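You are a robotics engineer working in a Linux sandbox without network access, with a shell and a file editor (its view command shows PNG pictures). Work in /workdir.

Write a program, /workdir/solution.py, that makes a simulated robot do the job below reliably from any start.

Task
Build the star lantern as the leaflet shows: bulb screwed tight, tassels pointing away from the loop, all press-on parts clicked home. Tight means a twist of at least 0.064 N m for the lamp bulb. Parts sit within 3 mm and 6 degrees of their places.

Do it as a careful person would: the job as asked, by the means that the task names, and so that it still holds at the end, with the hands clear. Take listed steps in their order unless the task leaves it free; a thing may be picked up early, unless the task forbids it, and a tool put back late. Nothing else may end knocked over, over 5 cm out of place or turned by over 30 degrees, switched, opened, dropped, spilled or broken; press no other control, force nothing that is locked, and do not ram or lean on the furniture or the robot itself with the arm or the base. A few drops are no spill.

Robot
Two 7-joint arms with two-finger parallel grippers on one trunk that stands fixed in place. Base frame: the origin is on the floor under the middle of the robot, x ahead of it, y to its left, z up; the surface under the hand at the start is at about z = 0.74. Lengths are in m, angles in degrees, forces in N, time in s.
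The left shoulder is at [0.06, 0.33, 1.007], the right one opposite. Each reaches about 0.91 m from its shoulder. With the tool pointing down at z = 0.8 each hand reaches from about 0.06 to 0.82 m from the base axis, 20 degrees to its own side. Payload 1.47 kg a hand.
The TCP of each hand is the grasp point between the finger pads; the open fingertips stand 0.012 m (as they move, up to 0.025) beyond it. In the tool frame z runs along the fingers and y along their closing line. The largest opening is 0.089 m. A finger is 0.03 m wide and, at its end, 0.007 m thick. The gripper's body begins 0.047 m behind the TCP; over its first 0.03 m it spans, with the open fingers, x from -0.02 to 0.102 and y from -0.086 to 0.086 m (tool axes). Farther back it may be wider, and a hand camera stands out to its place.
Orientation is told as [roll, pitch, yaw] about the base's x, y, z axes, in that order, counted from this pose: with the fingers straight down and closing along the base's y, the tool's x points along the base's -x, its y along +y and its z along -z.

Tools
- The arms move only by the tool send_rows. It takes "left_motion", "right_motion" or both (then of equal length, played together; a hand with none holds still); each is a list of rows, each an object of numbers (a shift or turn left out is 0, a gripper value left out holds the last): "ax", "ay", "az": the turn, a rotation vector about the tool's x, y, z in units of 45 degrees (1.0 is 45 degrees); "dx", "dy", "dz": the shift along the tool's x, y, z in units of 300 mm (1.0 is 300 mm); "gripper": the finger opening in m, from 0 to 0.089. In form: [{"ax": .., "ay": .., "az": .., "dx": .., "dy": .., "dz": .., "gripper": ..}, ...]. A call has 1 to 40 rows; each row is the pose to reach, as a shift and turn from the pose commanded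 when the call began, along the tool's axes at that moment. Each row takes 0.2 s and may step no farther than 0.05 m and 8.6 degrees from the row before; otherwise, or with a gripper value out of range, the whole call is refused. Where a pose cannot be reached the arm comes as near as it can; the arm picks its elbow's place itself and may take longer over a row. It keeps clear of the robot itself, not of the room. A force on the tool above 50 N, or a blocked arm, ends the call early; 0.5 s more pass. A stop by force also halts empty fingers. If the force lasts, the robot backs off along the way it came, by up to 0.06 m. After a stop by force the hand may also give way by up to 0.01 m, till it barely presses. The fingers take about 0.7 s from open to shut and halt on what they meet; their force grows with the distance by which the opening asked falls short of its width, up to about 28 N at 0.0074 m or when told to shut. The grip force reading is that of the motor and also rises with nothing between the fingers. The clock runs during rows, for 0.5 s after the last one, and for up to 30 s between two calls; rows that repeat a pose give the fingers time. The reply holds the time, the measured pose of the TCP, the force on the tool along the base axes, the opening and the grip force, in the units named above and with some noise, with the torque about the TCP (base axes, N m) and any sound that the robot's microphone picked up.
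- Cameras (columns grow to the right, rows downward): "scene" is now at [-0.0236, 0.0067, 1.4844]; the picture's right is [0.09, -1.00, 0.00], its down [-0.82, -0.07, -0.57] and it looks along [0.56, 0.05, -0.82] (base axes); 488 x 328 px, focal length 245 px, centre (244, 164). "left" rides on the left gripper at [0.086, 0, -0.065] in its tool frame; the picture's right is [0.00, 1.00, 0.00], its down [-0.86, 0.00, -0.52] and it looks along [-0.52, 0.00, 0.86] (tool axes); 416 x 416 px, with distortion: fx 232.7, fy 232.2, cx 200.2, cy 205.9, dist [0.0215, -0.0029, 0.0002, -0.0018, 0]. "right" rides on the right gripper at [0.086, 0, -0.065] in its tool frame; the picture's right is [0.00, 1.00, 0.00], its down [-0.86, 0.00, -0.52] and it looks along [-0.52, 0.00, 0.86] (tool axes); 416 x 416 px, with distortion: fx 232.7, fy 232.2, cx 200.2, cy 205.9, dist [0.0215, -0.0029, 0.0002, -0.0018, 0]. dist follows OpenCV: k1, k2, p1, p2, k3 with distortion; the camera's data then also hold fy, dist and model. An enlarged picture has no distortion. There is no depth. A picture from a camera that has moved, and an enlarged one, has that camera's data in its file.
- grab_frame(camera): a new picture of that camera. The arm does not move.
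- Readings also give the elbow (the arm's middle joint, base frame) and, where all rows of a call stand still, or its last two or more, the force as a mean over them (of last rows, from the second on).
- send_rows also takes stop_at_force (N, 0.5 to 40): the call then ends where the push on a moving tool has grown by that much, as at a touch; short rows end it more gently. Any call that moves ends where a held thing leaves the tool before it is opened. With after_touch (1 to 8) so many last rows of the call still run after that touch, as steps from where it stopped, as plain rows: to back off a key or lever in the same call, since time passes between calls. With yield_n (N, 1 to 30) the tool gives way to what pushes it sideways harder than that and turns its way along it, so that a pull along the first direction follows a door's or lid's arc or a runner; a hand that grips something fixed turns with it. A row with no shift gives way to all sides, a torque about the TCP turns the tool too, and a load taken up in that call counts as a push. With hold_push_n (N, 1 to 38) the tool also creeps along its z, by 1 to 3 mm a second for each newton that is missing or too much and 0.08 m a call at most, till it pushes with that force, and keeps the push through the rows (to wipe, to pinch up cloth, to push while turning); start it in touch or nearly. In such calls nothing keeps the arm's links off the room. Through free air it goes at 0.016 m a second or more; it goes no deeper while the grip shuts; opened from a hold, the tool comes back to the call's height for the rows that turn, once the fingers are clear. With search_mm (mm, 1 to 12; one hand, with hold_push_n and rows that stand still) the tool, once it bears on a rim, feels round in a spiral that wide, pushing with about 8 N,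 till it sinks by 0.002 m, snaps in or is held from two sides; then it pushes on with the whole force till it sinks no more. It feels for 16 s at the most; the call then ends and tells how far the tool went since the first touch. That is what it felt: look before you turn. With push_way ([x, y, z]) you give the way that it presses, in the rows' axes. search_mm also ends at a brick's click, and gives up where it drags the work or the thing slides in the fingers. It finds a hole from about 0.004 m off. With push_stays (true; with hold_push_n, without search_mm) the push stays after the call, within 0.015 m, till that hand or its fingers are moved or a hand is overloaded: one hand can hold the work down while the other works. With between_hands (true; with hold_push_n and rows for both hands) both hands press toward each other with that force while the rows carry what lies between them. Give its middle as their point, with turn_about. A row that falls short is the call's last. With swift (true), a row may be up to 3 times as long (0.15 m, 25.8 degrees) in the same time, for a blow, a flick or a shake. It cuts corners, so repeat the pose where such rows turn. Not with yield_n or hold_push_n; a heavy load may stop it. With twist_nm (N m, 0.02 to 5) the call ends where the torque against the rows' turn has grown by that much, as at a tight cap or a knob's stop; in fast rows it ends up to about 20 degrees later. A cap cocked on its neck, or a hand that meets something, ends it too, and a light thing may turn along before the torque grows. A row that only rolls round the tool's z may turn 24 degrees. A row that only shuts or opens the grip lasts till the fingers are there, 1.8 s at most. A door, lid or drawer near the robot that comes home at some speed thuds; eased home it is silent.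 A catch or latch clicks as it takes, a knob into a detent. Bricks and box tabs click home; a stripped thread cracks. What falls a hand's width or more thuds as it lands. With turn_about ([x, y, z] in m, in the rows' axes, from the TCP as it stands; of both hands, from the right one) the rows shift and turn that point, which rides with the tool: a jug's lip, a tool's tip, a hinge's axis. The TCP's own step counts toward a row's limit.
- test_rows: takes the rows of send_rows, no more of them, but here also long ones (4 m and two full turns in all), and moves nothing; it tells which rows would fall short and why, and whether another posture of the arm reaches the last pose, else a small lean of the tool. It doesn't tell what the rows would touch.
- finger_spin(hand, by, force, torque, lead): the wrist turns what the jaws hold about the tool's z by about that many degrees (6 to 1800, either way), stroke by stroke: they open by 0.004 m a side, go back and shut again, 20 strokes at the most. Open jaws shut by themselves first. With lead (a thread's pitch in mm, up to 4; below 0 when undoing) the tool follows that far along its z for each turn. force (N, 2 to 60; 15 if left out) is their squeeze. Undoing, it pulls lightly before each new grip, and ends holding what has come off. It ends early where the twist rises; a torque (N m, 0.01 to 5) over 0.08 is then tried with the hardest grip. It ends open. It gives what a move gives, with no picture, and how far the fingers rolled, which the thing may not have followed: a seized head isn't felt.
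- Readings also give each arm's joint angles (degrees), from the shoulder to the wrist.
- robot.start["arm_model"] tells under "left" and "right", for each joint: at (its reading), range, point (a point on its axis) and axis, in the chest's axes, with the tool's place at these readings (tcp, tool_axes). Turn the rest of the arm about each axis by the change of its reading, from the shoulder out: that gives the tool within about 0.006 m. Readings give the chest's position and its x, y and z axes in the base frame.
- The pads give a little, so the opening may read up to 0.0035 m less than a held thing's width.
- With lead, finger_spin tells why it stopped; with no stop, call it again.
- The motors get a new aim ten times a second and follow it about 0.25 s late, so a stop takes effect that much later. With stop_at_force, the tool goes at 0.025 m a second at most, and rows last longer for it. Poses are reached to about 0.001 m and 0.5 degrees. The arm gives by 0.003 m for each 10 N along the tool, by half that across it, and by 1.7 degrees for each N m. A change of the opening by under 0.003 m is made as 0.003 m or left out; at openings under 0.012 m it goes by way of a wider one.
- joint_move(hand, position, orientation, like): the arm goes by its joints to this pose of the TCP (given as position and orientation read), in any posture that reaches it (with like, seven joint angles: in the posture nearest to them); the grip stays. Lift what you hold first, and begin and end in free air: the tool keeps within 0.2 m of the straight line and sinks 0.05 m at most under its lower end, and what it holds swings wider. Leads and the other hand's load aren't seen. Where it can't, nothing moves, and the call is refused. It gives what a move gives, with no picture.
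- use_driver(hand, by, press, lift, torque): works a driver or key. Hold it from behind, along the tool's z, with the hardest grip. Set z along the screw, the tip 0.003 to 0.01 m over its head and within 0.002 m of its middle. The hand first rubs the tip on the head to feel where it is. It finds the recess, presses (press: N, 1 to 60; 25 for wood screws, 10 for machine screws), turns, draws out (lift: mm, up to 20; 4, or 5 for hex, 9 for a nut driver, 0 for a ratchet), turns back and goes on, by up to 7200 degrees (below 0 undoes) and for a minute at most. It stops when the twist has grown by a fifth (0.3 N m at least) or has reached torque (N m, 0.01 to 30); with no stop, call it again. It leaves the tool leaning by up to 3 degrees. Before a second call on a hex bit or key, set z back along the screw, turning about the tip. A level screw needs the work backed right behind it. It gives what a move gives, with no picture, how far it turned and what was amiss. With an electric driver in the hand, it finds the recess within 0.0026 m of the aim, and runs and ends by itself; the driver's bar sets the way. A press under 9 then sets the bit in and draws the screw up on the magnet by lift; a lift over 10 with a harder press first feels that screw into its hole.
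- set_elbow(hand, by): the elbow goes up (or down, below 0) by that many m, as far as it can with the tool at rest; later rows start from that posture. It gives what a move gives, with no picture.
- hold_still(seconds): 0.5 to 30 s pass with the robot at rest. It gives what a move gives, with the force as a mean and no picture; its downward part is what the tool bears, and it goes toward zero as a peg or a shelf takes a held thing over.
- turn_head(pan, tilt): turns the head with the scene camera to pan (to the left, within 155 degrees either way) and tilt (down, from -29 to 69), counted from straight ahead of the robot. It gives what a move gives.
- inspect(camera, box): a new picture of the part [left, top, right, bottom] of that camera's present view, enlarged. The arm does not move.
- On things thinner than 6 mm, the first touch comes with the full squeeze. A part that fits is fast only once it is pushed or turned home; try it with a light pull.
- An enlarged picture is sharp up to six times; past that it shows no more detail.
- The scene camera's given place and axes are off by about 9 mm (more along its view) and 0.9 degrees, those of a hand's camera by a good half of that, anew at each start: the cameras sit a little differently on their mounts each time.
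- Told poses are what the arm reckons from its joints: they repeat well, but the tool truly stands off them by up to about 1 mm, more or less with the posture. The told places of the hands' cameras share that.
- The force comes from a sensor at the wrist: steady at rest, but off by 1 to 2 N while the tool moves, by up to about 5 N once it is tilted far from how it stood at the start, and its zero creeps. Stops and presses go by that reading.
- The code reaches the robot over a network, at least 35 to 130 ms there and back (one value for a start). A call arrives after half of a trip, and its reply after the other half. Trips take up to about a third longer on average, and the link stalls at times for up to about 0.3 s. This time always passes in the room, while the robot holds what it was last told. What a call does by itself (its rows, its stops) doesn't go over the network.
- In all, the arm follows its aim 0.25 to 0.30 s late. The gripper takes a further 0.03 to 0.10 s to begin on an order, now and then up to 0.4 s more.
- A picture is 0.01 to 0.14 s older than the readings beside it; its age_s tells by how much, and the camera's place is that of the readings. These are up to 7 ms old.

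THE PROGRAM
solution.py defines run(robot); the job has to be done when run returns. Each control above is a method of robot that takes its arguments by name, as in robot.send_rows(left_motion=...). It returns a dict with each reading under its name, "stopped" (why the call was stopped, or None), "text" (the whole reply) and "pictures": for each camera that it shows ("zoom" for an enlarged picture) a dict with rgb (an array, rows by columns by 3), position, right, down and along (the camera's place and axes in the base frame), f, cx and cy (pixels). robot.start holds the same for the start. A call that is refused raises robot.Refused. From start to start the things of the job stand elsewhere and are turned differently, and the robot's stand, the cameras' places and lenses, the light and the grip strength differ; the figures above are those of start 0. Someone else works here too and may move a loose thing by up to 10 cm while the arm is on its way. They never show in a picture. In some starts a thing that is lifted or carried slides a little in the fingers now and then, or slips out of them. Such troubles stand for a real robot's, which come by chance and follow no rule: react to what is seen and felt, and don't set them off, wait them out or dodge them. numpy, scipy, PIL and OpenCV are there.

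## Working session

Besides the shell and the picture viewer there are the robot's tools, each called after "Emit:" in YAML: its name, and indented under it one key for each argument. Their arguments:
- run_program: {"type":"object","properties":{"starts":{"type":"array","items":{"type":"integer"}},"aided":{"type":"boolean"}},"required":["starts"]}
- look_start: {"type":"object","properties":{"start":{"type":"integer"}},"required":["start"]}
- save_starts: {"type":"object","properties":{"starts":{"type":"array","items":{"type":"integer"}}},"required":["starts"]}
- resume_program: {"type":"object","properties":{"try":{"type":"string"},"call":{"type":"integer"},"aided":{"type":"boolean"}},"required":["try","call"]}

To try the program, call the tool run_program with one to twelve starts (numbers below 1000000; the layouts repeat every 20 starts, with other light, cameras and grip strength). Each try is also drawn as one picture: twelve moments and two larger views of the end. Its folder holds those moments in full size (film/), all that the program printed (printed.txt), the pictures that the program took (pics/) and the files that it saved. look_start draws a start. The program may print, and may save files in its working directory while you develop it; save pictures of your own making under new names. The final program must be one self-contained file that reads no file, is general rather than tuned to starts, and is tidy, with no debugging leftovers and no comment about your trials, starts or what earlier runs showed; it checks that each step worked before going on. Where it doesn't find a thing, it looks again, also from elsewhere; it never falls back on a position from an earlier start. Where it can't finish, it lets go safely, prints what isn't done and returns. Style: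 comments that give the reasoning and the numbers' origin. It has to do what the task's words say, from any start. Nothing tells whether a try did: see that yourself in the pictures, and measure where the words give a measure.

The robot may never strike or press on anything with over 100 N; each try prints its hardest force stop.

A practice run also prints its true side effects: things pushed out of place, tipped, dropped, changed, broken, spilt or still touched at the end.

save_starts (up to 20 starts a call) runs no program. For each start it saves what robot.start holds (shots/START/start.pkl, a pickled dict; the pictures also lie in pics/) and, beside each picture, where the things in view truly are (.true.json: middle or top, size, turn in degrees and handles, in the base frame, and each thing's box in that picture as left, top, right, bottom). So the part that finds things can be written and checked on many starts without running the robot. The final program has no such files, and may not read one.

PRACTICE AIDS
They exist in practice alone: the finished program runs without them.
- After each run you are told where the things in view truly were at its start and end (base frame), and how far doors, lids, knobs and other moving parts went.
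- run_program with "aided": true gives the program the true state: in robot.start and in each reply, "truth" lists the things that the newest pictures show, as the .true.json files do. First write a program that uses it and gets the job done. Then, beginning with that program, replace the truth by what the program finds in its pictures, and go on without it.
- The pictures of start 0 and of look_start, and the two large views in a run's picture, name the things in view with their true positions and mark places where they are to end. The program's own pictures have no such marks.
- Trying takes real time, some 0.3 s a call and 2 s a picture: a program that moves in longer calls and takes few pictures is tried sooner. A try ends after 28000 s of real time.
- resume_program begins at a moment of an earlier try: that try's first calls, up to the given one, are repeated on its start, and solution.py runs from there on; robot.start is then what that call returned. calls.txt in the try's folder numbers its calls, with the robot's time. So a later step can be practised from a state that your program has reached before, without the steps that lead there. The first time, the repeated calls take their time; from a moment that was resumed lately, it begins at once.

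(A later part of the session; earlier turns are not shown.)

```bash
cd /workdir && cat dev/p6*.py
```

```text
# ---------------------------------------------------------------------------------------------
# The job

@dataclass
class Plan:
    cost: float
    arm: Arm = None
    thing: Thing = None
    grip: np.ndarray = None     # the tool's pose in the part's axes
    width: float = None         # the part's, between the pads
    direct: bool = None         # whether it can go straight to its place, or has to be turned over first
    lookout: np.ndarray = None  # from where the hand first looks at it
    joints: np.ndarray = None


def grown(points, margin):
    return np.vstack([points + margin * side * axis for axis in (X, Y, Z) for side in (1, -1)])


def awkwardness(T):
    """The cost of a tool's lean. Over 60 degrees its body would lie on the table; sideways, a finger soon does."""
    return (tilt(T) / 25) ** 2 + 4 * T[2, 1] ** 2 if tilt(T) < 60 and abs(T[2, 1]) < 0.75 else np.inf


def attitudes(part, grip):
    """The ways to lay a part on the level 0 with that grip, the best first: each a cost and a pose. Upright is best."""
    ways = []
    for axis, angle in part.lays:
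        T = part.lying(min((turn(axis, angle) @ spin for spin in part.turns()), key=lambda T: awkwardness(T @ grip)), 0)
        cost = min(abs(angle), 180 - abs(angle) * part.reversible) / 8 + awkwardness(T @ grip)
        if cost < np.inf and apply(T @ grip, BULK.corners)[:, 2].min() > 12 * MM:
            ways.append((cost, T))
    return sorted(ways, key=lambda way: way[0])


def deepest(frame, width, floors):
    """How far to the side of a hold the pads reach farthest over it, and how far that is.

    Each floor is a pose of the part, and the height above which the fingertips have to stay then.
    """
    xs, depths = np.linspace(-10, 10, 9) * MM, 12 * MM
    for T, floor in floors:
        x, y, z, height = (T @ frame)[2]
        lowest = height + x * xs - abs(x) * PAD - abs(y) * ((width + OPENING) / 2 + 8 * MM)
        depths = np.minimum(depths, (lowest - floor) / -z)
    best = np.argmax(depths - 0.2 * np.abs(xs))
    return xs[best], depths[best]


def grips(thing):
    """The grips with which a thing can go straight to its place: each a cost, the tool in its axes, and a width."""
    part, heights, options = thing.part, thing.cloud[:, 2], []
    floor = heights.min() + min(0.12 * np.ptp(heights), 2 * MM)
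    likes = part.turns() + [part.flipped(spin) for spin in part.turns() if part.reversible]
    for hold, lean, like in itertools.product(part.holds, range(-72, 73, 8), likes):
        frame = hold.frame @ turn(Y, lean) @ DOWN
        T = thing.pose @ like @ frame
        if awkwardness(T) < np.inf and abs(T[2, 1]) < 0.4:
            x, depth = deepest(frame, hold.width, [(thing.pose @ like, floor), (np.eye(4), part.bare)])
            if depth > -1.5 * MM:
                cost = hold.cost + (lean / 40) ** 2 + awkwardness(T) + max(0, 1.5 - depth / MM)
                options.append((cost, like @ frame @ pose([x, 0, depth - fingertip(hold.width)]), hold.width))
    return options


def squeezed(points, x, tip):
    """How pads round x that reach to tip meet points in tool axes: the cost, and the two sides' y; or None."""
    def between(margin):
        return points[(np.abs(points[:, 0] - x) < PAD + margin) & (points[:, 2] < tip + margin)]

    inner = between(-2 * MM)
    if len(inner) < 4:
        return None
    low, high = inner[:, 1].min(), inner[:, 1].max()
    if not 4 * MM < high - low < 0.089 - 6 * MM or np.ptp(between(3 * MM)[:, 1]) > high - low + 1.5 * MM:
        return None  # too wide, or a wedge that would squirt out
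    a, b = (inner[np.abs(inner[:, 1] - side) < 0.7 * MM, ::2] for side in (low, high))
    skew = norm(np.maximum(a.min(0) - b.max(0), b.min(0) - a.max(0)).clip(0)) / (high - low)
    return (8 * skew, low, high) if skew < 0.4 else None


def pinches(thing):
    """Like grips, but of any kind: these only serve to lay a thing down in the open, and more upright."""
    part, options = thing.part, []
    points = apply(thing.pose, np.vstack([part.shape.cloud, part.shape.corners])) - thing.middle
    yaws = np.r_[heading(thing.pose[:, 0]) + np.arange(0, 360, 18), heading(thing.pose[:, 2]) + np.arange(0, 360, 90)]
    for yaw, lean in itertools.product(yaws, range(-55, 56, 11)):
        R = turn(Z, yaw) @ turn(Y, lean) @ DOWN
        local, found = points @ R[:3, :3], []
        for x, rise in itertools.product(np.array([0, 10, -10, 20, -20, 35, -35, 60, -60]) * MM, (1.5 * MM, 5 * MM, 9 * MM)):
            tip = min(12 * MM, (R[2, 0] * x - abs(R[2, 0]) * PAD - points[:, 2].min() - rise) / -R[2, 2])
            if pinch := squeezed(local, x, tip):
                cost, low, high = pinch
                T = pose(thing.middle) @ R @ pose([x, (low + high) / 2, tip - fingertip(high - low)])
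                found.append((cost + 30 * abs(x) + 200 * rise + awkwardness(R), inv(thing.pose) @ T, high - low))
        for more, _ in attitudes(part, found[0][1])[:1] if found else ():
            options += [(cost + more + 5, grip, width) for cost, grip, width in found]  # 5 for the detour
    return options


class Job:
    def __init__(self, robot):
        self.link = Link(robot)
        self.arms = self.left, self.right = Arm(self.link, 'left'), Arm(self.link, 'right')
        self.table = Table(self.arms)
        self.scene = Camera(self.link, 'scene')
        self.parked = set()
        self.stock, self.trail = 1, []  # how many parts of the present kind should be found, and where to start
        self.tried = []                 # the tool's poses in grips that have not got the part any farther
        self.origin = None              # the tool's pose as it took the part that it holds

    # ----- getting about

    def headroom(self, arm, T, points):
        """The room that a travelling hand has at T, with what it holds. It keeps 40 mm off the table."""
        return min(self.table.clearance(T, arm.gap, points, arm.held), arm.lowest(T) - self.table.height - 0.04,
                   fingers(round(arm.gap / MM)).distance(apply(inv(T), points)))

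    def way_is_clear(self, arm, postures, points, margin):
        """Whether the hand passes everything by the margin as the joints turn evenly from posture to posture.

        Only close to the first and the last it may have as little room as it has there.
        """
        ends = [arm.chain.forward(postures[k])[0] for k in (0, -1)]
        rooms = [self.headroom(arm, T, points) - 2 * MM for T in ends]
        for start, end in itertools.pairwise(postures):
            count = int(np.abs(end - start).max() / 3) + 3
            path = [arm.chain.forward(joints)[0] for joints in np.linspace(start, end, count)]
            places = np.array([T[:3, 3] for T in path])
            if (norm(places - np.linspace(places[0], places[-1], count), axis=1).max() > 0.18
                    or places[:, 2].min() < places[[0, -1], 2].min() - 0.04):
                return False  # joint_move would take another way than this one
            for T in path:
                needed = min(margin, *(room + 10 * margin * apart(T, U)[0] for room, U in zip(rooms, ends)))
                if self.headroom(arm, T, points) < needed:
                    return False
        return True

    def ways(self, arm, T, joints):
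        """Ways to T in that posture, each a list of poses with their postures: straight, higher up, nearer the robot."""
        for up, back in ((0, 0), (0.04, 0), (0.1, 0), (0.1, 0.1), (0.2, 0.15), (0.2, 0.25), (0.1, -0.1), (0.2, -0.15)):
            for pieces in (1, 2, 3):
                legs, way, start = [], [], arm.joints
                for U, near in ((arm.aim, arm.joints), (T, joints)):
                    out = (U[:3, 3] - arm.shoulder) * [1, 1, 0]
                    U = pose(up * Z - out / norm(out) * min(max(norm(out) - 0.35, 0), back)) @ U
                    legs.append((U, arm.chain.inverse(U, near)))
                for U, end in [leg for leg in legs if up and arm.chain.strain(leg[1]) < np.inf] + [(T, joints)]:
                    share = pieces if np.abs(end - start).max() > 45 else 1
                    way += [(arm.chain.forward(q)[0], q) for q in np.linspace(start, end, share + 1)[1:-1]] + [(U, end)]
                    start = end
                yield way

    def travel(self, arm, T, joints):
        """Takes the hand to T by the first way that is clear. The robot refuses those that come near itself."""
        self.parked.discard(arm)
        points = self.table.obstacles()
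        for margin in (20 * MM, 8 * MM, 2 * MM):
            for way in self.ways(arm, T, joints):
                if self.way_is_clear(arm, [arm.joints] + [q for _, q in way], points, margin):
                    with contextlib.suppress(Refusal):
                        for U, q in way:
                            arm.swing(U, q)
                        return
        raise Trouble(f'no clear way for the {arm.name} arm')

    def choose(self, arm, options, start=None):
        """The cheapest of (cost, poses) options, with the posture's strain and the way there added."""
        start = arm.joints if start is None else start
        best = np.inf, None, None
        for cost, poses in sorted(options, key=lambda option: option[0]):
            if cost >= best[0]:
                break
            strain, joints = arm.chain.posture(*poses)
            if joints is not None and cost + strain + np.abs(joints - start).max() / 200 < best[0]:
                best = cost + strain + np.abs(joints - start).max() / 200, poses, joints
        return best

    def visit(self, arm, poses, costs=itertools.repeat(0)):
        """Takes the hand to the cheapest and easiest of the poses."""
        points = self.table.obstacles()
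        _, chosen, joints = self.choose(arm, [(cost, [T]) for cost, T in zip(costs, poses)
                                              if self.table.clearance(T, arm.gap, points) > 0.02])
        if chosen is None:
            raise Trouble(f'out of the {arm.name} arm\'s reach')
        self.travel(arm, chosen[0], joints)

    def park(self, arm):
        """Beside its own shoulder a hand is out of the other's way and out of the head's view."""
        if arm not in self.parked:
            spot = [0.15, 1.85 * arm.shoulder[1], self.table.height + 0.26]
            self.visit(arm, [pose(spot) @ turn(Z, a) @ DOWN for a in range(0, 360, 45)])
            self.parked.add(arm)

    def use(self, arm):
        self.park(self.left if arm is self.right else self.right)

    def go_handiest(self, options, gap):
        """Takes the arm that does it best to the first pose of the cheapest option. Returns it, and the poses."""
        choices = [(self.choose(arm, options), arm) for arm in self.arms]
        (_, poses, joints), arm = min(choices, key=lambda choice: choice[0][0] + (choice[1] in self.parked))
        if poses is None:
            raise Trouble('neither arm can get at it')
        self.use(arm)
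        arm.set_gap(gap)
        self.travel(arm, poses[0], joints)
        return arm, poses

    def facing(self, arm, target, distance, yaw, tilt=0):
        """The tool's pose in which its camera looks at the target from that distance."""
        T = turn(Z, yaw) @ turn(Y, tilt) @ DOWN
        return pose(target - apply(T @ arm.lens, distance * Z)) @ T

    # ----- learning the scene

    def scene_view(self, low, high):
        corners = block((low[0], high[0]), (low[1], high[1]), (self.table.height,)) / MM
        return self.scene.zoom(corners, self.scene.whole.place)

    def calibrate(self, arm):
        """Finds how the hand's camera sits on its mount: from all sides it must show the same lantern."""
        self.use(arm)
        table, sightings = self.table, []
        centre = table.lantern[:3, 3]
        outward = heading(centre - arm.shoulder)
        for yaw, lean in ((60, 0), (120, 30), (180, 0), (240, 30), (300, 0), (90, -15), (270, -15)):
            try:
                self.visit(arm, [self.facing(arm, centre, 0.26, outward + yaw, lean)])
            except Trouble:
                continue
            view = arm.look()
            T = table.find_lantern(view, (4, 4, 8, 1, 1, 2))
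            if T is not None:
                sightings.append((view, T))
            if len(sightings) == 5:
                break
        if len(sightings) < 3:
            raise Trouble('the lantern was not seen from enough sides')
        # Each view tells the lantern's turn by itself; the one that most of them agree on holds.
        view, first = min(sightings, key=lambda a: sum(apart(a[1], b[1])[1] for b in sightings))
        marks = PRINT.star[::2]
        seen = [apply(inv(view.place) @ min((T @ turn(Z, 72 * k) for k in range(5)), key=lambda U: apart(U, first)[1]), marks)
                for view, T in sightings]

        def lantern(x):
            return pose(x[6:9]) @ turn(Z, x[9])

        def misses(x):
            rows = [apply(view.told @ nudge(x[:6]), points) - apply(lantern(x), marks)
                    for (view, _), points in zip(sightings, seen)]
            return np.r_[np.ravel(rows), [x[8] - table.height - FACE] * 4] / MM

        x = np.r_[np.zeros(6), first[:3, 3], heading(first[:, 0])]
        for loss in ('soft_l1', 'cauchy'):  # the second pass disregards a view that went wrong
            x = least_squares(misses, x, loss=loss, x_scale='jac').x
        arm.camera.mount, table.lantern = nudge(x[:6]), lantern(x)
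        table.balance(view)

    def spot_lantern(self):
        """Finds the lantern with the head's camera, turning the head if need be. Returns the view."""
        for arm in self.arms:
            self.park(arm)
        for pan, down in ((0, 55), (20, 50), (-20, 50), (0, 62)):
            self.link.call('turn_head', pan=pan, tilt=down)
            self.scene.look()
            view = self.scene_view((0.25, -0.35), (0.85, 0.35))
            T = self.table.find_lantern(view, (5, 5, 10, 1, 1, 2))
            if T is not None:
                self.table.lantern = T
                return view
        raise Trouble('the lantern was not found')

    def prepare(self):
        table = self.table
        first, seen = self.spot_lantern(), table.lantern
        view = self.scene_view(seen[:3, 3] - [0.2, 0.3, 0], seen[:3, 3] + [0.42, 0.3, 0])
        table.balance(view)
        table.find_leaflet(view)
        for arm in self.arms:
            self.calibrate(arm)
        # The head's camera is set right by the lantern as the hands have measured it.
        for arm in self.arms:
            self.park(arm)
        seen = table.find_lantern(self.scene_view((0.25, -0.35), (0.85, 0.35)), (5, 5, 10, 1, 1, 2))
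        if seen is None:
            raise Trouble('the lantern was not found again')
        seen = min((seen @ turn(Z, 72 * k) for k in range(5)), key=lambda U: apart(U, table.lantern)[1])
        self.scene.mount = inv(first.told) @ table.lantern @ inv(seen) @ first.place
        for area in self.survey():
            table.find_clutter(*area)
        for corner in np.array([[0.3, -0.5, 0], [0.3, 0.5, 0]]):  # the shoulders hide these from the head
< truncated lines 294-422 >
...thing.middle - table.lantern[:3, 3]) - thing.pose[2, 2])
        for ways, goal in ((grips, step), (pinches, None)):
            for thing in things:
                options = ways(thing)
                for arm in sorted(self.arms, key=lambda arm: norm(arm.shoulder - thing.middle)):
                    best = min(best, self.plan(arm, thing, options, goal), key=lambda plan: plan.cost)
                    if best.cost < 7:
                        return best
        if best.cost < np.inf:
            return best
        self.lose_track(things[0])
        raise Trouble(f'no way to take a {step.part.name}')

    # ----- taking

    def lose_track(self, thing):
        """Strikes a thing off the list, so that it is searched for anew unless it gets fitted."""
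        self.stock, self.trail = len(self.table.known(thing.part)), [thing.middle]
        self.table.loose.remove(thing)

    def holds_good(self, plan, before):
        """Whether a plan still suits its thing, which was thought to lie at before."""
        table, thing = self.table, plan.thing
        distance, angle = apart(before, thing.pose)
        room = table.clearance(thing.pose @ plan.grip, plan.width + OPENING, table.obstacles(without=thing))
        return thing in table.loose and distance < 0.02 and angle < 15 and room > -MM

    def approach(self, step):
        """Brings a hand close over a part for the step, looking twice on the way down. Returns the plan."""
        table, part = self.table, step.part
        for _ in range(5):
            self.free_hands()
            self.find(step)
            plan = self.best_plan(step)
            arm, thing = plan.arm, plan.thing
            self.tried.append(thing.pose @ plan.grip)
            self.use(arm)
            arm.set_gap(plan.width + OPENING)
            self.travel(arm, plan.lookout, plan.joints)
            before, near = thing.pose, thing.middle
            self.stock, self.trail = len(table.known(part)), [near]
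            reach = np.array([0.15, 0.15, 0]) if part is SLAT else np.array([0.1, 0.1, 0])
            wide = arm.look(np.array([near + reach * [x, y, 0] for x in (-1, 1) for y in (-1, 1)]))
            wide.blockers += table.assembly()
            table.review(wide, near - 1.4 * reach, near + 1.4 * reach)
            if thing in table.loose and part is not SLAT:
                table.identify(wide, thing)
            if not self.holds_good(plan, before):
                continue
            T = thing.pose @ plan.grip
            arm.slide(raised(T, 0.1))
            arm.slide(raised(T, thing.cloud[:, 2].max() + 0.02 - arm.lowest(T)))
            close = arm.look(grown(thing.cloud, 8 * MM))
            close.blockers += table.assembly()
            views = [view for view in (wide, close) if view.sees(thing.cloud).mean() > 0.3]
            thing.pose, score = locate(views, part, [thing.pose], 2 * MM) if views else (thing.pose, 1)
            if score < 0.45:
                table.loose.remove(thing)
            elif self.holds_good(plan, before):
                return plan
        raise Trouble(f'the {part.name} does not lie as it seemed')

    def take(self, step):
        plan = self.approach(step)
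        arm, thing, part = plan.arm, plan.thing, step.part
        self.lose_track(thing)
        T = thing.pose @ plan.grip
        arm.slide(raised(T, thing.cloud[:, 2].max() + 5 * MM - arm.lowest(T)))
        if not arm.lower(T):
            if (arm.pose - T)[2, 3] > 3 * MM:
                raise Trouble(f'the fingers met something beside the {part.name}')
            arm.slide(raised(T, (arm.pose - T)[2, 3] + MM))  # they were on the table
        arm.set_gap(0)
        if abs(arm.gap - plan.width + 1.5 * MM) > 3.5 * MM:
            arm.set_gap(plan.width + OPENING)
            raise Trouble(f'the fingers missed the {part.name}')
        grip = inv(arm.pose) @ thing.pose
        grip[1, 3] = inv(plan.grip)[1, 3]  # the pads draw the part to the middle between them
        grip = part.nearest(grip, DOWN)
        arm.held, arm.trail, self.origin = (part, grip), self.trail, arm.pose
        arm.slide(raised(arm.aim, 0.07))
        if not plan.direct:
            raise Trouble(f'the {part.name} has to be laid down anew first')
        self.tried = []
        return arm

    def lay_down(self, arm):
        """Puts the held part down as upright as the grip allows, where a part lay at first and there is room."""
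        (part, grip), points = arm.held, self.table.obstacles()
        options = [(30, [raised(self.origin, 0.07), self.origin])]
        for place in self.table.laid_out:
            if (place.part is SLAT) == (part is SLAT):
                spot = pose(np.r_[place.middle[:2], place.cloud[:, 2].min()]) @ turn(Z, heading(place.pose[:, 0]))
                # The table's front edge is at x = 0.21, and a round part may roll.
                crowding = 0.05 / (norm(points - place.middle, axis=1).min() + MM) + 40 * max(0, 0.38 - place.middle[0])
                for (cost, attitude), yaw in itertools.product(attitudes(part, inv(grip)), range(0, 360, 180 if part is SLAT else 45)):
                    T = spot @ turn(Z, yaw) @ attitude @ inv(grip)
                    cost += crowding + self.room_cost(raised(T, 4 * MM), arm.gap + RELEASE, points, arm.held)
                    options.append((cost, [raised(T, 0.07), T]))
        _, poses, joints = self.choose(arm, options)
        if poses is None:
            raise Trouble(f'no way to put the {part.name} down')
        self.travel(arm, poses[0], joints)
        arm.slide(raised(poses[1], 0.025))
        arm.lower(raised(poses[1], -4 * MM), 3)
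        arm.let_go()
        arm.slide(arm.aim @ pose(-0.03 * Z), 8 * MM)  # going straight up, a finger under the part would tip it back

    def free_hands(self):
        """Gets both hands empty, and clear of all that is on the table."""
        for arm in self.arms:
            arm.rise(self.table.height + 0.09)
            if arm.held:
                self.lay_down(arm)
                arm.rise(self.table.height + 0.09)

    # ----- fitting

    def measure_held(self, arm):
        """Finds how the part sits in the fingers: it may have slid or turned between the pads."""
        part, grip = arm.held
        expected = arm.pose @ grip
        view = arm.look(grown(apply(expected, part.shape.cloud), 10 * MM))
        T, score = settle([view], part.shape, expected, (3,) * 6, 0.85 if part is SLAT else 0.7)
        if score < 0.45:
            raise Trouble(f'the {part.name} is not seen in the fingers')
        # One view tells depth poorly, so the known height in the fingers counts unless the edges disagree.
        steady, steady_score = fit([view], part.shape, expected, (1.5, 1.5, 0.7, 1.5, 0.7, 2), arm.pose[:3, :3], 1.5 * MM, start=T)
        arm.held = part, inv(arm.pose) @ (steady if steady_score > score - 0.04 else T)
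        return view

    def take_aim(self, arm, step):
        """Brings the held part over its place. Returns the tool's pose that seats it."""
        part = step.part
        for _ in range(4):
            view = self.measure_held(arm)
            grip = arm.held[1]
            if part is not SLAT:
                view = arm.look()
            view.blockers = view.blockers + [(part.shape, arm.pose @ grip)]
            self.see_lantern(view)
            T = part.nearest(self.table.lantern @ step.seat, arm.pose @ grip) @ inv(grip)
            distance, angle = apart(self.hover(T, step), arm.aim)
            if distance < 0.015 and angle < 6:  # from farther off the errors would not drop out
                return T
            self.go_over(arm, step)
        raise Trouble(f'the {part.name} does not stay over its place')

    def go_over(self, arm, step):
        _, poses, joints = self.choose(arm, self.seatings(step, inv(arm.held[1]), arm.gap, self.table.obstacles()))
        if poses is None:
            raise Trouble(f'no way to the place of the {step.name}')
        self.travel(arm, poses[0], joints)

    def insert(self, arm, step):
        """Lowers the held part over its posts, peg or socket. Returns the force on the tool in free air.

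        After a miss it is measured anew. If it lands on the rim again, a part with one hole feels for
        it, which may drag the lantern a little. A slat, which has two, is tried a little to each side.
        """
        def entered():
            return self.link.snaps > snaps or (arm.pose - T)[2, 3] < min(step.entry - 2.5 * MM, max(9 * MM, 4 * MM - step.part.bare))

        snaps = self.link.snaps
        offsets = ((0, 0), (0, 0), (1, 0), (-1, 0), (0, 1), (0, -1), (2, 0), (-2, 0))
        for misses, (x, y) in enumerate(offsets if step.part is SLAT else offsets[:5]):
            self.go_over(arm, step)
            T = self.take_aim(arm, step)
            across = T[:3, 1] * [1, 1, 0]
            T = pose((x * np.cross(across, Z) + y * across) * MM) @ T
            arm.slide(raised(T, step.entry + 4 * MM))
            idle = arm.force
            arm.lower(raised(T, -2 * MM))
            if misses and not entered() and step.part is not SLAT and (arm.pose - T)[2, 3] < step.entry + 3 * MM:
                arm.feel_for_hole()
            if entered():
                return idle
            arm.slide(self.hover(T, step))
        raise Trouble(f'the {step.name} does not go on')

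    def place(self, arm, step):
        snaps = self.link.snaps
        try:
            idle = self.insert(arm, step)
            if step.part.crown and self.link.snaps == snaps:
                arm.bear_down(16, idle)  # more would push it through the fingers
        except Trouble:
            if self.link.snaps == snaps:  # after a snap, lifting the part would lift the lantern
                raise
        arm.let_go()
        arm.slide(self.hover(arm.aim, step))

    def check(self, arm, step):
        """Makes sure that the part is on its posts, peg or socket. Returns its pose."""
        table, part, view = self.table, step.part, arm.look()
        self.see_lantern(view)
        seat = table.lantern @ step.seat
        view.blockers += table.assembly()
        if part is SLAT:  # its long edges would look much the same if it lay on top of a post
            ends = [fit([view], SLAT_END, seat @ spin, (0.5, 0.5, 1, 0.2, 0.2, 0.2), reach=1.5 * MM) for spin in part.turns()]
            T, score = seat, min(score for _, score in ends) + 0.15
        else:
            T, score = max((fit([view], part.shape, raised(seat, height), (0.4, 0.4, 2, 1, 1, 3)) for height in (0, 4 * MM)),
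                           key=lambda result: result[1])
        if score < 0.5 or not table.in_place(step, T):
            raise Trouble(f'the {step.name} is not seen in its place')
        return T

    def press(self, step, thing):
        """Presses a part home with the fingertips. The task names up to 35 N for that."""
        (height, gap), snaps = step.part.crown, self.link.snaps
        crown, points = apply(self.table.lantern @ step.seat, height * Z), self.table.obstacles(without=thing)
        options = []
        for yaw, lean in itertools.product(range(0, 360, 30), (0, 10, -10, 20, -20, 30, -30)):
            R = turn(Z, yaw) @ turn(Y, lean) @ DOWN
            T = pose(crown - apply(R, [-np.sign(lean) * PAD, 0, fingertip(gap)])) @ R
            options.append((abs(lean) / 8 + self.room_cost(raised(T, 2 * MM), gap, points), [raised(T, 0.04), raised(T, -0.015), T]))
        arm, (_, _, T) = self.go_handiest(options, gap)
        idle = arm.force
        arm.slide(raised(T, 0.014))
        arm.lower(raised(T, -3 * MM))
        arm.bear_down(42, idle)
        arm.slide(self.hover(T, step))
        if self.link.snaps == snaps:
            raise Trouble(f'the {step.name} did not snap home')

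    def screw(self, step):
        """Takes the standing bulb from above and turns it until the twist rises."""
        def grip(axes):  # the pads cover the globe's straight part when the fingertips are 29 mm above the seat
            return pose(apply(self.table.lantern @ step.seat, (29 * MM + fingertip(width)) * Z), axes[:3, :3])

        width = BULB.holds[0].width
        poses = [grip(turn(Z, yaw) @ DOWN) for yaw in range(0, 360, 30)]
        arm, _ = self.go_handiest([(0, [raised(T, 0.05), T]) for T in poses], width + 16 * MM)
        self.see_lantern(arm.look())
        T = grip(arm.aim)
        arm.slide(raised(T, 0.03))
        if not arm.lower(T):
            raise Trouble('the fingers met the bulb')
        for _ in range(5):
            # The task asks for 0.064 N m; at about 0.13 N m the lantern would turn on its mat. The pitch is 2.5 mm.
            arm.read(self.link.call('finger_spin', hand=arm.name, by=360, force=20, torque=0.075, lead=2.5))
            arm.aim = arm.pose
            if 'twist' in (arm.stopped or ''):
                break
        else:
            raise Trouble('the bulb does not get tight')
        arm.set_gap(width + 12 * MM)
        arm.slide(raised(arm.aim, 0.06))
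        if apart(self.check(arm, step), self.table.lantern @ step.seat)[0] > 2.5 * MM:
            raise Trouble('the bulb got tight before it was down')

    def fit_part(self, step, snaps):
        """One attempt at a step, from whatever state the last one left; snaps is their count before the first."""
        table = self.table
        self.free_hands()
        if table.doubtful:
            self.spot_lantern()
            table.doubtful = False
        self.find(step)
        thing = next((thing for thing in table.known(step.part) if table.in_place(step, thing.pose)), None)
        if thing is None:
            arm = self.take(step)
            self.place(arm, step)
            thing = Thing(step.part, self.check(arm, step))
            table.loose.append(thing)
        try:
            if step.part is BULB:
                self.screw(step)
            elif step.part.crown and self.link.snaps == snaps:
                self.press(step, thing)
        finally:
            self.lose_track(thing)
        table.fitted.append(step)
        self.stock, self.trail = 1, []

    def withdraw(self):
        self.free_hands()
        for arm in self.arms:
            self.park(arm)


def persist(name, tries, action, *arguments):
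    """Repeats an action until it has gone well. Returns whether it has."""
    for _ in range(tries):
        try:
            action(*arguments)
            return True
        except Trouble as trouble:
            print(f'{name}: {trouble}')
    return False


def run(robot):
    job = Job(robot)
    if persist('looking about', 3, job.prepare):
        for step in STEPS:
            if not persist(step.name, 15, job.fit_part, step, job.link.snaps):
                break
    persist('withdrawing', 3, job.withdraw)
    undone = [step.name for step in STEPS if step not in job.table.fitted]
    print('Not done: ' + ', '.join(undone) if undone else 'The lantern is built.')
```

```bash
cd /workdir && sed -n 292,425p dev/p6_job.py
```

```text
            table.find_clutter(*area)
        for corner in np.array([[0.3, -0.5, 0], [0.3, 0.5, 0]]):  # the shoulders hide these from the head
            if any(table.missing(part) for part in PARTS if (part is SLAT) == (corner[1] > 0)):
                table.gather(*((view, corner - 0.18, corner + 0.18) for view in self.views_round(corner, 0.2)))
        table.laid_out = [Thing(thing.part, thing.pose) for thing in table.loose]

    def survey(self):
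        """Searches the table with the head's camera."""
        for arm in self.arms:
            self.park(arm)
        areas = [(self.scene_view(low, high), low, high) for low, high in
                 (((0.2, 0.05), (0.88, 0.7)), ((0.2, -0.33), (0.88, 0.33)), ((0.2, -0.7), (0.88, -0.05)))]
        self.table.gather(*areas)
        return areas

    def views_round(self, spot, reach):
        """Pictures from three sides, by a hand's camera, of what lies within reach of a spot."""
        table, views = self.table, []
        spot = np.r_[spot[:2], table.height + 0.02]
        arm = min(self.arms, key=lambda arm: norm(arm.shoulder - spot))
        self.use(arm)
        arm.set_gap(0.089)
        ways = list(itertools.product((0.23, 0.28), (0, 25, -25, 50, -50), (0, 15, -15, 30, -30)))
        for side in heading(spot - arm.shoulder) + np.array([70, 180, 290]):
            poses = [self.facing(arm, spot, distance, side + yaw, lean) for distance, yaw, lean in ways]
            costs = [(yaw / 40) ** 2 + (lean / 25) ** 2
                     + 9 * any(apart(T @ arm.lens, view.place)[0] < 0.08 for view in views)
                     for T, (_, yaw, lean) in zip(poses, ways)]
            try:
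                self.visit(arm, poses, costs)
            except Trouble:
                continue
            view = arm.look(grown(spot, reach))
            T = table.track_lantern(view) if table.on_lantern(spot, 0.03) else None
            if T is not None:  # the lantern ties the views together better than the joints do
                view.told = table.lantern @ inv(T) @ view.told
            view.blockers += table.assembly()
            views.append(view)
        return views

    def hunt(self, step, spot):
        """Searches round a spot for the step's part, and looks closer at what seems to be it."""
        table, part = self.table, step.part
        seat, views = table.lantern @ step.seat, self.views_round(spot, 0.2)
        seat = seat if norm(spot - seat[:3, 3]) < 0.12 else None
        thing, score = table.find_fallen(part, views, spot, 0.18, seat)
        if 0.3 < score < 0.8:
            reach = norm(np.ptp(thing.cloud, axis=0)) / 2 + 0.03
            closer = self.views_round(thing.middle, reach)
            better = table.find_fallen(part, closer, thing.middle, reach, seat, [thing.pose])
            if better[1] > 0.5 or score < 0.65:
                thing, score = better
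        if score > 0.5:
            table.loose.append(thing)
        table.gather(*((view, spot - 0.15, spot + 0.15) for view in views))

    def find(self, step):
        """Searches until the stock of the step's part is known: along its trail, with the head, then everywhere."""
        table, tried = self.table, []
        start = self.trail[-1] if self.trail else np.array([0.4, 0.5 if step.part is SLAT else -0.3, 0])
        sweep = sorted((np.array([x, y, 0]) for x in (0.34, 0.52, 0.7) for y in np.arange(-0.5, 0.6, 0.2)),
                       key=lambda spot: norm((spot - start)[:2]))
        for spot in self.trail[-1:] + [None] + self.trail[::-1] + sweep:
            if len(table.known(step.part)) >= self.stock:
                return
            if spot is None:
                self.survey()
            elif all(norm((spot - other)[:2]) > 0.08 for other in tried):
                tried.append(spot)
                self.hunt(step, spot)
        self.stock = 1
        if not table.known(step.part):
            raise Trouble(f'no {step.part.name} was found')

    def see_lantern(self, view):
        """The lantern slides at a light push, so it is measured anew each time."""
        table = self.table
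        T = table.track_lantern(view)
        if T is None:
            T = table.find_lantern(view, (3, 3, 1, 0.2, 0.2, 2))
        if T is None:
            table.doubtful = True
            raise Trouble('the lantern is not where it was')
        table.lantern = T

    # ----- planning a grip

    def room_cost(self, T, gap, points, held=None):
        room = self.table.clearance(T, gap, points, held)
        return 4 * max(0, 1 - room / (10 * MM)) ** 2 if room > 0 else np.inf

    def hover(self, T, step):
        """The pose above T at which the part is carried: its underside 22 mm higher than the shade's peg."""
        return raised(T, 85 * MM - step.seat[2, 3])

    def seatings(self, step, grip, width, points):
        """The options for putting a part in its place with that grip."""
        poses = [self.table.lantern @ step.seat @ spin @ grip for spin in step.part.turns()]
        return [(self.room_cost(raised(T, max(0, -step.part.bare)), width + RELEASE, points), [self.hover(T, step), T])
                for T in poses]

    def plan(self, arm, thing, options, step):
        """The best of the grips for this arm. With a step, it has to reach the part's place as well."""
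        part, points = thing.part, self.table.obstacles(without=thing)
        best, placings = Plan(np.inf), {}
        for cost, grip, width in sorted(options, key=lambda option: option[0]):
            if cost >= best.cost:
                break
            T = thing.pose @ grip
            cost += self.room_cost(T, width + OPENING, points)
            cost += 2 * sum(np.less(apart(T, U), (0.02, 20)).all() for U in self.tried)
            if cost >= best.cost or BULK.distance(apply(inv(grip), part.shape.cloud)) < 5 * MM:
                continue
            aside = T[:3, 1] * [1, 1, 0] * np.sign(T[:3, 1] @ (arm.shoulder - T[:3, 3]))
            lookout = pose(0.11 * Z + 0.05 * aside) @ T
            cost, _, joints = self.choose(arm, [(cost + self.room_cost(lookout, 0.089, points), [lookout, T])])
            if step and cost < best.cost:
                upright = inv(part.nearest(inv(grip), DOWN))
                alike = upright.round(2).tobytes()
                if alike not in placings:
                    placings[alike] = self.choose(arm, self.seatings(step, upright, width, points), joints)[0]
                cost += placings[alike]
            if cost < best.cost:
                best = Plan(cost, arm, thing, grip, width, bool(step), lookout, joints)
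        return best

    def best_plan(self, step):
        table, best = self.table, Plan(np.inf)
        # One that fell on the lantern is in the way. Else level ones go first, and of those the nearest.
        things = [thing for thing in table.known(step.part) if table.on_lantern(thing.middle)] or table.known(step.part)
        things.sort(key=lambda thing: norm(thing.middle - table.lantern[:3, 3]) - thing.pose[2, 2])
        for ways, goal in ((grips, step), (pinches, None)):
            for thing in things:
                options = ways(thing)
```

```bash
cd /workdir && cat dev/p5*.py
```

```text
# ---------------------------------------------------------------------------------------------
# What is where

@dataclass(eq=False)
class Thing:
    part: Part
    pose: np.ndarray

    @property
    def cloud(self):
        return apply(self.pose, self.part.shape.cloud)

    @property
    def middle(self):
        return apply(self.pose, self.part.shape.middle)


def right_way_up(views, part, T):
    """T, or T upside down: a rosette or the star has much the same outline both ways, but its hole is dark."""
    def hole_seen(T):
        spots = apply(T, [polar(r, a) * MM for r in (0.7, 1.5, 5) for a in range(0, 360, 30)])
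        darkness = []
        for view in views:
            if apply(inv(T), view.eye)[2] < -0.4 * norm(view.eye - T[:3, 3]) and view.sees(spots).all():
                colours = view.sample(view.project(spots)[None])
                dome = coloured(colours, ('red',)).mean()  # a rosette's top
                darkness.append(1 - np.percentile(colours[0, :24, 0], 20) / np.median(colours[0, 24:, 0]) - dome)
        return max(darkness, default=0.12)

    if part.reversible:
        return T if T[2, 2] > -0.1 else part.flipped(T)
    return max(T, part.flipped(T), key=hole_seen) if part in (ROSETTE, STAR) else T


def locate(views, part, guesses, reach=4 * MM):
    """The best fit of a loose part from the guesses: its pose and score."""
    if part is not SLAT:
        return max((fit(views, part.shape, T, (3, 3, 1.5, 1.5, 1.5, 6), reach=reach) for T in guesses),
                   key=lambda result: result[1])
    # A slat may lie aslant or on its edge; where a view cannot tell, it is more likely to lie flat.
    middle, best = pose(SLAT.shape.middle), (guesses[0], 0)
    for roll, T in itertools.product((0, 90, 45, -45), guesses):
        known = np.degrees(np.arctan2(T[2, 1], T[2, 2]))
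        roll = known if abs(known) > 10 else roll
        T = T @ middle @ turn(X, roll - known) @ inv(middle)
        result = settle(views, SLAT.shape, T, (4, 4, 4, 6 if roll % 90 else 0.1, 2, 0.9), 0.82)
        best = max(best, result, key=lambda result: result[1] + 0.04 * (result[0][2, 2] > 0.99))
        if best[1] > 0.7 or abs(known) > 10:
            break
    return right_way_up(views, SLAT, best[0]), best[1]


class Table:
    """The lantern, the loose parts and whatever else stands in the way."""

    def __init__(self, arms):
        self.height, self.lantern, self.leaflet = TABLE, None, None
        self.fitted, self.loose, self.clutter = [], [], np.empty((0, 3))
        self.doubtful = False  # whether the lantern has to be searched for anew
        self.laid_out = []     # the parts as they lay at first: places where a part may be put down
        # Each arm stands on a column of about 0.07 m radius under its shoulder.
        self.walls = np.array([arm.shoulder + polar(0.075, a, z) for arm in arms
                               for a in range(0, 360, 10) for z in np.arange(-0.27, 0.08, 0.015)])

    def assembly(self):
        return [(FITTINGS, self.lantern)] + [(step.part.shape, self.lantern @ step.seat) for step in self.fitted]

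    def obstacles(self, without=None):
        clouds = [self.walls, self.clutter] + [thing.cloud for thing in self.loose if thing is not without]
        if self.lantern is not None:
            clouds += [apply(T, shape.cloud) for shape, T in self.assembly() + [(BACK, self.lantern)]]
        return np.vstack(clouds)

    def clearance(self, T, gap, points, held=None):
        """The room round a hand at T. What lies below the fingertips is left to the caller."""
        hand = fingers(round(gap / MM))
        local = apply(inv(T), points)
        beside = (points[:, 2] > apply(T, hand.corners)[:, 2].min()) & (norm(local, axis=1) < 0.14)
        room = min(hand.distance(local[beside]),
                   BULK.distance(local[norm(local + 0.15 * Z, axis=1) < 0.25]) - 5 * MM,
                   apply(T, BULK.corners)[:, 2].min() - self.height - MAT - 5 * MM)
        if held:
            part, G = held
            room = min(room, part.shape.distance(apply(inv(G), local[norm(local, axis=1) < 0.25])))
        return room

    # ----- the lantern

    def track_lantern(self, view, guess=None, play=(2, 2, 1, 0.2, 0.2, 1)):
        """The lantern's pose in a view that shows it within a few millimetres of the guess, or None."""
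        guess = self.lantern if guess is None else guess
        others = view.blockers
        view.blockers = others + [(shape, guess @ inv(self.lantern) @ T) for shape, T in self.assembly()]
        T, found = fit([view], PRINT, guess, play, reach=2 * max(play[:2]) * MM)
        view.blockers = others
        return T if found > 0.55 else None

    def find_lantern(self, view, play):
        """The lantern's pose wherever the view shows it, or None."""
        T = search_lantern(view, (0.15, -0.45), (0.9, 0.45), self.height + FACE)
        if T is None:
            return None
        if self.lantern is None:
            self.lantern = T
        T = self.track_lantern(view, T, play)
        if T is None:
            return None
        # The print repeats every 72 degrees; the posts, collars, pegs and slats don't.
        models = [(FITTINGS, np.eye(4))] + [(SLAT.shape, step.seat) for step in self.fitted if step.part is SLAT]
        return max((T @ turn(Z, 72 * k) for k in range(5)),
                   key=lambda U: sum(fit([view], shape, U @ seat, [0.01] * 6, reach=0)[1] for shape, seat in models))

    def balance(self, view):
        """Takes the camera's colour cast from the white halves of the printed star's points."""
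        spots = apply(self.lantern, PRINT.whites)
        colours = view.sample(view.project(spots[view.sees(spots)])[None])[0]
        view.camera.white = view.camera.white * np.median(colours, axis=0)

    def on_lantern(self, points, margin=0.0):
        return norm((points - self.lantern[:3, 3])[..., :2], axis=-1) < DISC + margin

    # ----- the rest

    def find_leaflet(self, view):
        """Marks the leaflet as a wall that rises from the first white behind the lantern."""
        centre = self.lantern[:3, 3]
        grid = level_grid(centre + [DISC + 0.025, -0.4, 0], centre + [0.42, 0.4, 0], self.height, 4 * MM)
        white = cv2.morphologyEx((view.chart(('white',), grid) > 0).astype(np.uint8), cv2.MORPH_CLOSE, np.ones((9, 9)))
        count, labels, stats, _ = cv2.connectedComponentsWithStats(white)
        if count > 1:
            sheet = labels == stats[1:, 4].argmax() + 1
            columns = np.flatnonzero(sheet.any(0))
            foot = grid[sheet.argmax(0)[columns], columns]
        else:
            foot = grid[0]
        wall = np.array([spot + [0.1 * z, 0, z] for spot in foot[::3] for z in np.arange(0, 0.3, 0.012)])
        self.walls = np.vstack([self.walls, wall])
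        self.leaflet = np.vstack([foot + [x, y, 0] for x in (-0.008, 0.3) for y in (-0.008, 0.008)])

    def unexplained(self, view, grid):
        """Where a grid shows neither the lantern, the leaflet nor a part that is known already."""
        free = ~self.on_lantern(grid) & ~covered(view, [self.leaflet], grid)
        for shape, T in self.assembly() + [(thing.part.shape, thing.pose) for thing in self.loose]:
            free &= ~covered(view, shape.placed(T), grid)
        return free

    def find_clutter(self, view, low, high):
        """The slats' rails and the bulb's cup are brown and about 14 mm high."""
        grid = level_grid(low, high, self.height + 10 * MM, 2 * MM)
        brown = (view.chart(('brown',), grid) > 0) & self.unexplained(view, grid) & ~self.on_lantern(grid, 0.025)
        brown = cv2.morphologyEx(brown.astype(np.uint8), cv2.MORPH_OPEN, np.ones((3, 3)))
        self.clutter = np.vstack([self.clutter, grid[::2, ::2][brown[::2, ::2] > 0] + 2 * MM * Z])

    def known(self, part):
        return [thing for thing in self.loose if thing.part is part]

    def missing(self, part):
        """How many parts of a kind are still needed, but not known to lie anywhere."""
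        return sum(step.part is part for step in STEPS if step not in self.fitted) - len(self.known(part))

    def gather(self, *areas):
        """Searches for the missing parts. Each area is a view, and two corners of a rectangle."""
        for part in PARTS:
            if self.missing(part) <= 0:
                continue
            floor = self.height + (RAILS if part is SLAT else MAT / 2)
            fits = [locate([view], part, guesses) for view, low, high in areas
                    for guesses in search_part(view, part, low, high, floor, functools.partial(self.unexplained, view))]
            for T, score in sorted(fits, key=lambda result: -result[1]):
                thing = Thing(part, T)
                twice = any(part.shape.distance(apply(inv(other.pose), thing.middle[None])) < 6 * MM for other in self.known(part))
                if score > 0.5 and self.missing(part) > 0 and not twice:
                    self.loose.append(thing)

    def identify(self, view, thing):
        """Searches for a known part anew: from afar, one end of it may have been taken for the other."""
        part, reach = thing.part, norm(np.ptp(thing.cloud, axis=0)) / 2 + 5 * MM
        self.loose.remove(thing)
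        found = search_part(view, part, thing.middle - reach, thing.middle + reach, thing.cloud[:, 2].min(),
                            functools.partial(self.unexplained, view))
        self.loose.append(thing)
        guesses = [T for guesses in found for T in guesses if norm(apply(T, part.shape.middle) - thing.middle) < 0.025]
        T = right_way_up([view], part, locate([view], part, [thing.pose] + guesses)[0])
        thing.pose = part.nearest(T, thing.pose)

    def review(self, view, low, high):
        """Checks that the parts in a rectangle still lie as they did, and searches for those that don't."""
        for thing in list(self.loose):
            cloud = thing.cloud
            inside = ((cloud[:, :2] > low[:2]) & (cloud[:, :2] < high[:2])).all(1)
            if np.mean(inside & view.sees(cloud)) > 0.6:
                thing.pose, score = locate([view], thing.part, [thing.pose], 6 * MM)
                if score < 0.5:
                    self.loose.remove(thing)
        self.gather((view, low, high))

    def evidence(self, view, part):
        """For each pixel: 1 where a part that is not known yet shows, -1 where none does, 0 where one can't tell."""
        known = [Thing(step.part, self.lantern @ step.seat) for step in self.fitted] + self.loose
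        alike = [self.leaflet] + FITTINGS.placed(self.lantern)
        alike += [apply(self.lantern, patch) for patch in PRINT.patches(part.colours)]
        hiding = [piece for shape, T in view.blockers for piece in shape.placed(T)]
        for thing in known:
            (alike if set(thing.part.colours) & set(part.colours) else hiding).extend(thing.part.shape.placed(thing.pose))
        found = np.uint8(coloured(view.raw / view.camera.white, part.colours) & ~view.mask(alike))
        _, labels, stats, _ = cv2.connectedComponentsWithStats(cv2.morphologyEx(found, cv2.MORPH_OPEN, np.ones((3, 3))))
        # Specks tell nothing, nor do patches far too large for the part, such as a pale floor or glare.
        largest = 1.5 * norm(np.ptp(part.shape.corners, axis=0)) * view.focal / (view.eye[2] - self.height)
        fitting = (stats[:, 2:4].max(1) < largest)[labels] & (labels > 0)
        return np.pad(np.where(fitting, 1, (found | view.mask(alike + hiding)) - 1.0)[1:-1, 1:-1], 1)

    def find_fallen(self, part, views, spot, reach, seat=None, hints=()):
        """Searches several views round a spot for a part that may lie anyhow, or in its seat.

        Returns the likeliest thing and its score.
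        """
        def fitted(T, method, *arguments):
            showing = [view for view in views if view.sees(apply(T, shape.cloud)).mean() > 0.4]
            if len(showing) < 2:
                return T, 0
            T, score = method(showing, shape, T, *arguments)
            inner = apply(T, shape.middle + 0.85 * (shape.cloud - shape.middle))
            colour = sum(view.chart(part.colours, inner[None]).mean() for view in showing) / len(showing)
            return T, score * (colour > (-0.5 if part is BULB else 0) and inner[:, 2].min() > self.height - 3 * MM)

        shape = part.shape
        low, high = np.r_[spot[:2] - reach, self.height - MM], np.r_[spot[:2] + reach, self.height + 0.09]
        guesses = search_space(views, [self.evidence(view, part) for view in views], shape, low, high) if views else []
        if part is BULB:  # only its globe is white, which leaves open where the screw points
            guesses = [pose(apply(T, 30 * MM * Z)) @ turn(Z, angle) @ turn(Y, 90) @ pose(-30 * MM * Z)
                       for T in guesses[:2] for angle in range(0, 360, 20)]
        else:
            guesses += [U for T in guesses[:2] for U in part.levelled(T)]
        fits = [fitted(T, fit, (3, 3, 3, 8, 8, 8), np.eye(3), 4 * MM) for T in [*guesses, *hints]]
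        fits.sort(key=lambda result: -result[1])
        fits = [fitted(T, settle, (3, 3, 3, 6, 6, 6), 0.7) for T, score in fits[:2] if score > max(0.2, fits[0][1] - 0.1)]
        if seat is not None:
            fits += [fitted(raised(seat, height), fit, (0.5, 0.5, 2, 1, 1, 3)) for height in (0, 4 * MM)]
        T, score = max(fits, key=lambda result: result[1], default=(np.eye(4), 0))
        return Thing(part, right_way_up(views, part, T)), score

    def in_place(self, step, T):
        """Whether a part at T is on its posts, peg or socket, with nothing left to do but press or screw it."""
        seat = self.lantern @ step.seat
        ends = np.array([[-0.119, 0, 0], [0.119, 0, 0]]) if step.part is SLAT else np.zeros((1, 3))
        off = step.part.nearest(inv(seat) @ T, np.eye(4))
        shifts = apply(off, ends) - ends
        highest = 3 * MM if step.part in (SLAT, BEAD) else step.entry - 2 * MM
        return bool(norm(shifts[:, :2], axis=1).max() < 2.5 * MM and -3 * MM < shifts[:, 2].min() and shifts[:, 2].max() < highest
                    and off[2, 2] > np.cos(np.radians(10)) and abs(heading(off[:, 0])) < 4.5)
```

```bash
cd /workdir && python dev/sum.py 039_start23 | tail -40; ls runs/039_start23 | head -80
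```

```text
74 shade: R(ln64,t31) h.86 v9.1 h.88 v3.6 *snap b16 ok.83/.82z-1.7
105 slat 1: L(ln0,t0) h.89 ok.64/.78
124 slat 2: L(ln0,t0) h.86 ok.78/.73
141 slat 3: L(ln0,t0) !!the slat slipped out of the fingers read
151 slat 3: hunt(438 266 754 0 -0 1 0.86) L(ln0,t0) h.83 ok.81/.72
176 slat 4: L(ln0,t0) INJECT drop [535. 110. 868.] !!the slat slipped out of the fingers read
189 slat 4: hunt(509 134 742 1 1 162 0.92) L(ln0,t1) v0.2 h.87 ok.69/.78
216 bead: R(ln-24,t24) close0.03/2 hunt(248 -362 740 1 -0 -176 0.80) R(ln-24,t24) h.84 v36.6 h.85 v36.5 S(0.0 -2.5 -33.7 F0 6s stopped in row 3 (right hand): it sank and bears again, or is held from two sides; the com) ok.93/.93z-0.2
259 slat 5: LTURN(ln-8,t11) !!the slat has to be laid down anew first take
270 slat 5: v4.2 laid[430 179 754 0 0 -180 36] hunt(430 178 754 0 -0 0 0.82) L(ln0,t0) h.86 ok.77/.84
301 rosette 1: R(ln-16,t16) INJECT drop [ 335. -113.  858.] !!the rosette slipped out of the fingers read
316 rosette 1: hunt(339 -111 747 -5 11 -167 0.65) hunt(340 -111 746 -5 13 -166 0.27) G1 R(ln-16,t16) close0.35/2 hunt(339 -111 746 11 5 -76 0.76) hunt(340 -111 745 -15 -2 108 0.34) R(ln-24,t14) h.70 v3.8 *snap b16 ok.86/.86z0.7
369 rosette 2: R(ln-8,t8) h.67 v3.4 *snap b16 ok.84/.84z0.3
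392 rosette 3: R(ln8,t8) h.79 v3.2 *snap b16 ok.87/.88z2.0
413 rosette 4: R(ln16,t15) h.73 v3.0 *snap b16 ok.85/.86z2.2
435 rosette 5: R(ln0,t1) h.73 v10.2 h.71 v10.3 *snap S(-3.0 0.8 -8.3 F1 8s stopped in row 3 (right hand): it sank and bears again, or is held from two sides; the com) ok.90/.91z1.4
462 star: R(ln-8,t8) INJECT drop [ 494. -102.  861.] !!the star slipped out of the fingers read
475 star: hunt(495 -93 788 167 89 -137 0.41) hunt(476 -32 804 0 0 -77 IN 0.00) hunt(0 0 0 0 0 0 0.00) hunt(508 -85 780 92 3 -37 0.45) hunt(0 0 0 0 0 0 0.00) hunt(697 152 799 103 -27 36 0.43) !!out of the left arm's reach visit hunt(707 135 796 -80 -28 32 0.29) hunt(0 0 0 0 0 0 0.00) hunt(0 0 0 0 0 0 0.00) hunt(0 0 0 0 0 0 0.00) hunt(0 0 0 0 0 0 0.00) !!out of the left arm's reach visit hunt(0 0 0 0 0 0 0.00) hunt(0 0 0 0 0 0 0.00) hunt(0 0 0 0 0 0 0.00) hunt(0 0 0 0 0 0 0.00) hunt(0 0 0 0 0 0 0.00) hunt(0 0 0 0 0 0 0.00) hunt(0 0 0 0 0 0 0.00) hunt(0 0 0 0 0 0 0.00) hunt(0 0 0 0 0 0 0.00) hunt(0 0 0 0 0 0 0.00) !!no star was found find
627 star: hunt(503 -86 779 -50 89 169 0.43) hunt(494 -94 779 76 -33 157 0.22) hunt(0 0 0 0 0 0 0.00) hunt(509 -86 782 87 -12 -34 0.41) hunt(498 -83 787 102 86 -42 0.22) hunt(0 0 0 0 0 0 0.00) hunt(0 0 0 0 0 0 0.00) hunt(0 0 0 0 0 0 0.00) hunt(0 0 0 0 0 0 0.00) hunt(233 -290 845 -98 59 -79 0.21) !!out of the left arm's reach visit hunt(0 0 0 0 0 0 0.00) hunt(0 0 0 0 0 0 0.00) hunt(363 437 845 -14 20 49 0.27) hunt(0 0 0 0 0 0 0.00) hunt(0 0 0 0 0 0 0.00) hunt(0 0 0 0 0 0 0.00) hunt(0 0 0 0 0 0 0.00) hunt(0 0 0 0 0 0 0.00) hunt(0 0 0 0 0 0 0.00) hunt(0 0 0 0 0 0 0.00) !!no star was found find
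  File "solution.py", line 1354, in visit
    self.travel(arm, chosen[0], joints)
    ~~~~~~~~~~~^^^^^^^^^^^^^^^^^^^^^^^^
  File "solution.py", line 1331, in travel
    arm.swing(U, q)
    ~~~~~~~~~^^^^^^
  File "solution.py", line 860, in swing
    self.read(self.link.call('joint_move', hand=self.name, position=T[:3, 3].tolist(),
              ~~~~~~~~~~~~~~^^^^^^^^^^^^^^^^^^^^^^^^^^^^^^^^^^^^^^^^^^^^^^^^^^^^^^^^^^
                             orientation=angles.tolist(), like=joints.tolist()))
                             ^^^^^^^^^^^^^^^^^^^^^^^^^^^^^^^^^^^^^^^^^^^^^^^^^^
  File "solution.py", line 43, in call
    reply = getattr(self.robot, control)(**arguments)
  File "solution.py", line 1901, in g
    if s.n-s.n0>CAP and name!='grab_frame': raise SystemError('cap')
                                            ^^^^^^^^^^^^^^^^^^^^^^^^
SystemError: cap

770 star: hunt(508 -103 782 92 31 147 0.44) hunt(489 -92 787 107 89 143 0.22) hunt(208 -462 825 1 28 -4 0.28) hunt(496 -95 773 -92 -32 -35 0.58)
FINAL bulb:[-1,-1,0] shade:[-1,-1,1] slat 1:[0,0,0]y0 slat 2:[0,0,0]y0 slat 3:[0,0,0]y0 slat 4:[0,0,0]y0 bead:[-1,-1,0] slat 5:[0,0,0]y-1 rosette 1:[-1,-1,-1]y0 rosette 2:[1,-1,-2]y1 rosette 3:[0,1,-1]y0 rosette 4:[0,-1,-1]y-1 rosette 5:[0,0,-1]y-1 star:[24,-58,-40]y-11t89 tassel 1:[179,-504,-5]y-165 tassel 2:[237,-490,-5]y-165
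end real 3141
c226.pkl
c335.pkl
calls.log
calls.txt
film
film.png
h159.pkl
h196.pkl
h234.pkl
h284.pkl
h323.pkl
h329.pkl
h343.pkl
h349.pkl
h482.pkl
h488.pkl
h498.pkl
h504.pkl
h510.pkl
h518.pkl
h525.pkl
h533.pkl
h539.pkl
h546.pkl
h553.pkl
h563.pkl
h572.pkl
h579.pkl
h586.pkl
h593.pkl
h601.pkl
h608.pkl
h615.pkl
h621.pkl
h627.pkl
h634.pkl
h640.pkl
h650.pkl
h656.pkl
h662.pkl
h669.pkl
h676.pkl
h682.pkl
h689.pkl
h696.pkl
h706.pkl
h715.pkl
h722.pkl
h729.pkl
h736.pkl
h744.pkl
h751.pkl
h758.pkl
h764.pkl
h770.pkl
h777.pkl
h783.pkl
h793.pkl
h799.pkl
job045.pkl
job074.pkl
job105.pkl
job124.pkl
job141.pkl
job151.pkl
job176.pkl
job189.pkl
job216.pkl
job259.pkl
job270.pkl
job301.pkl
job316.pkl
job369.pkl
job392.pkl
job413.pkl
job435.pkl
job462.pkl
job475.pkl
job627.pkl
job770.pkl
```

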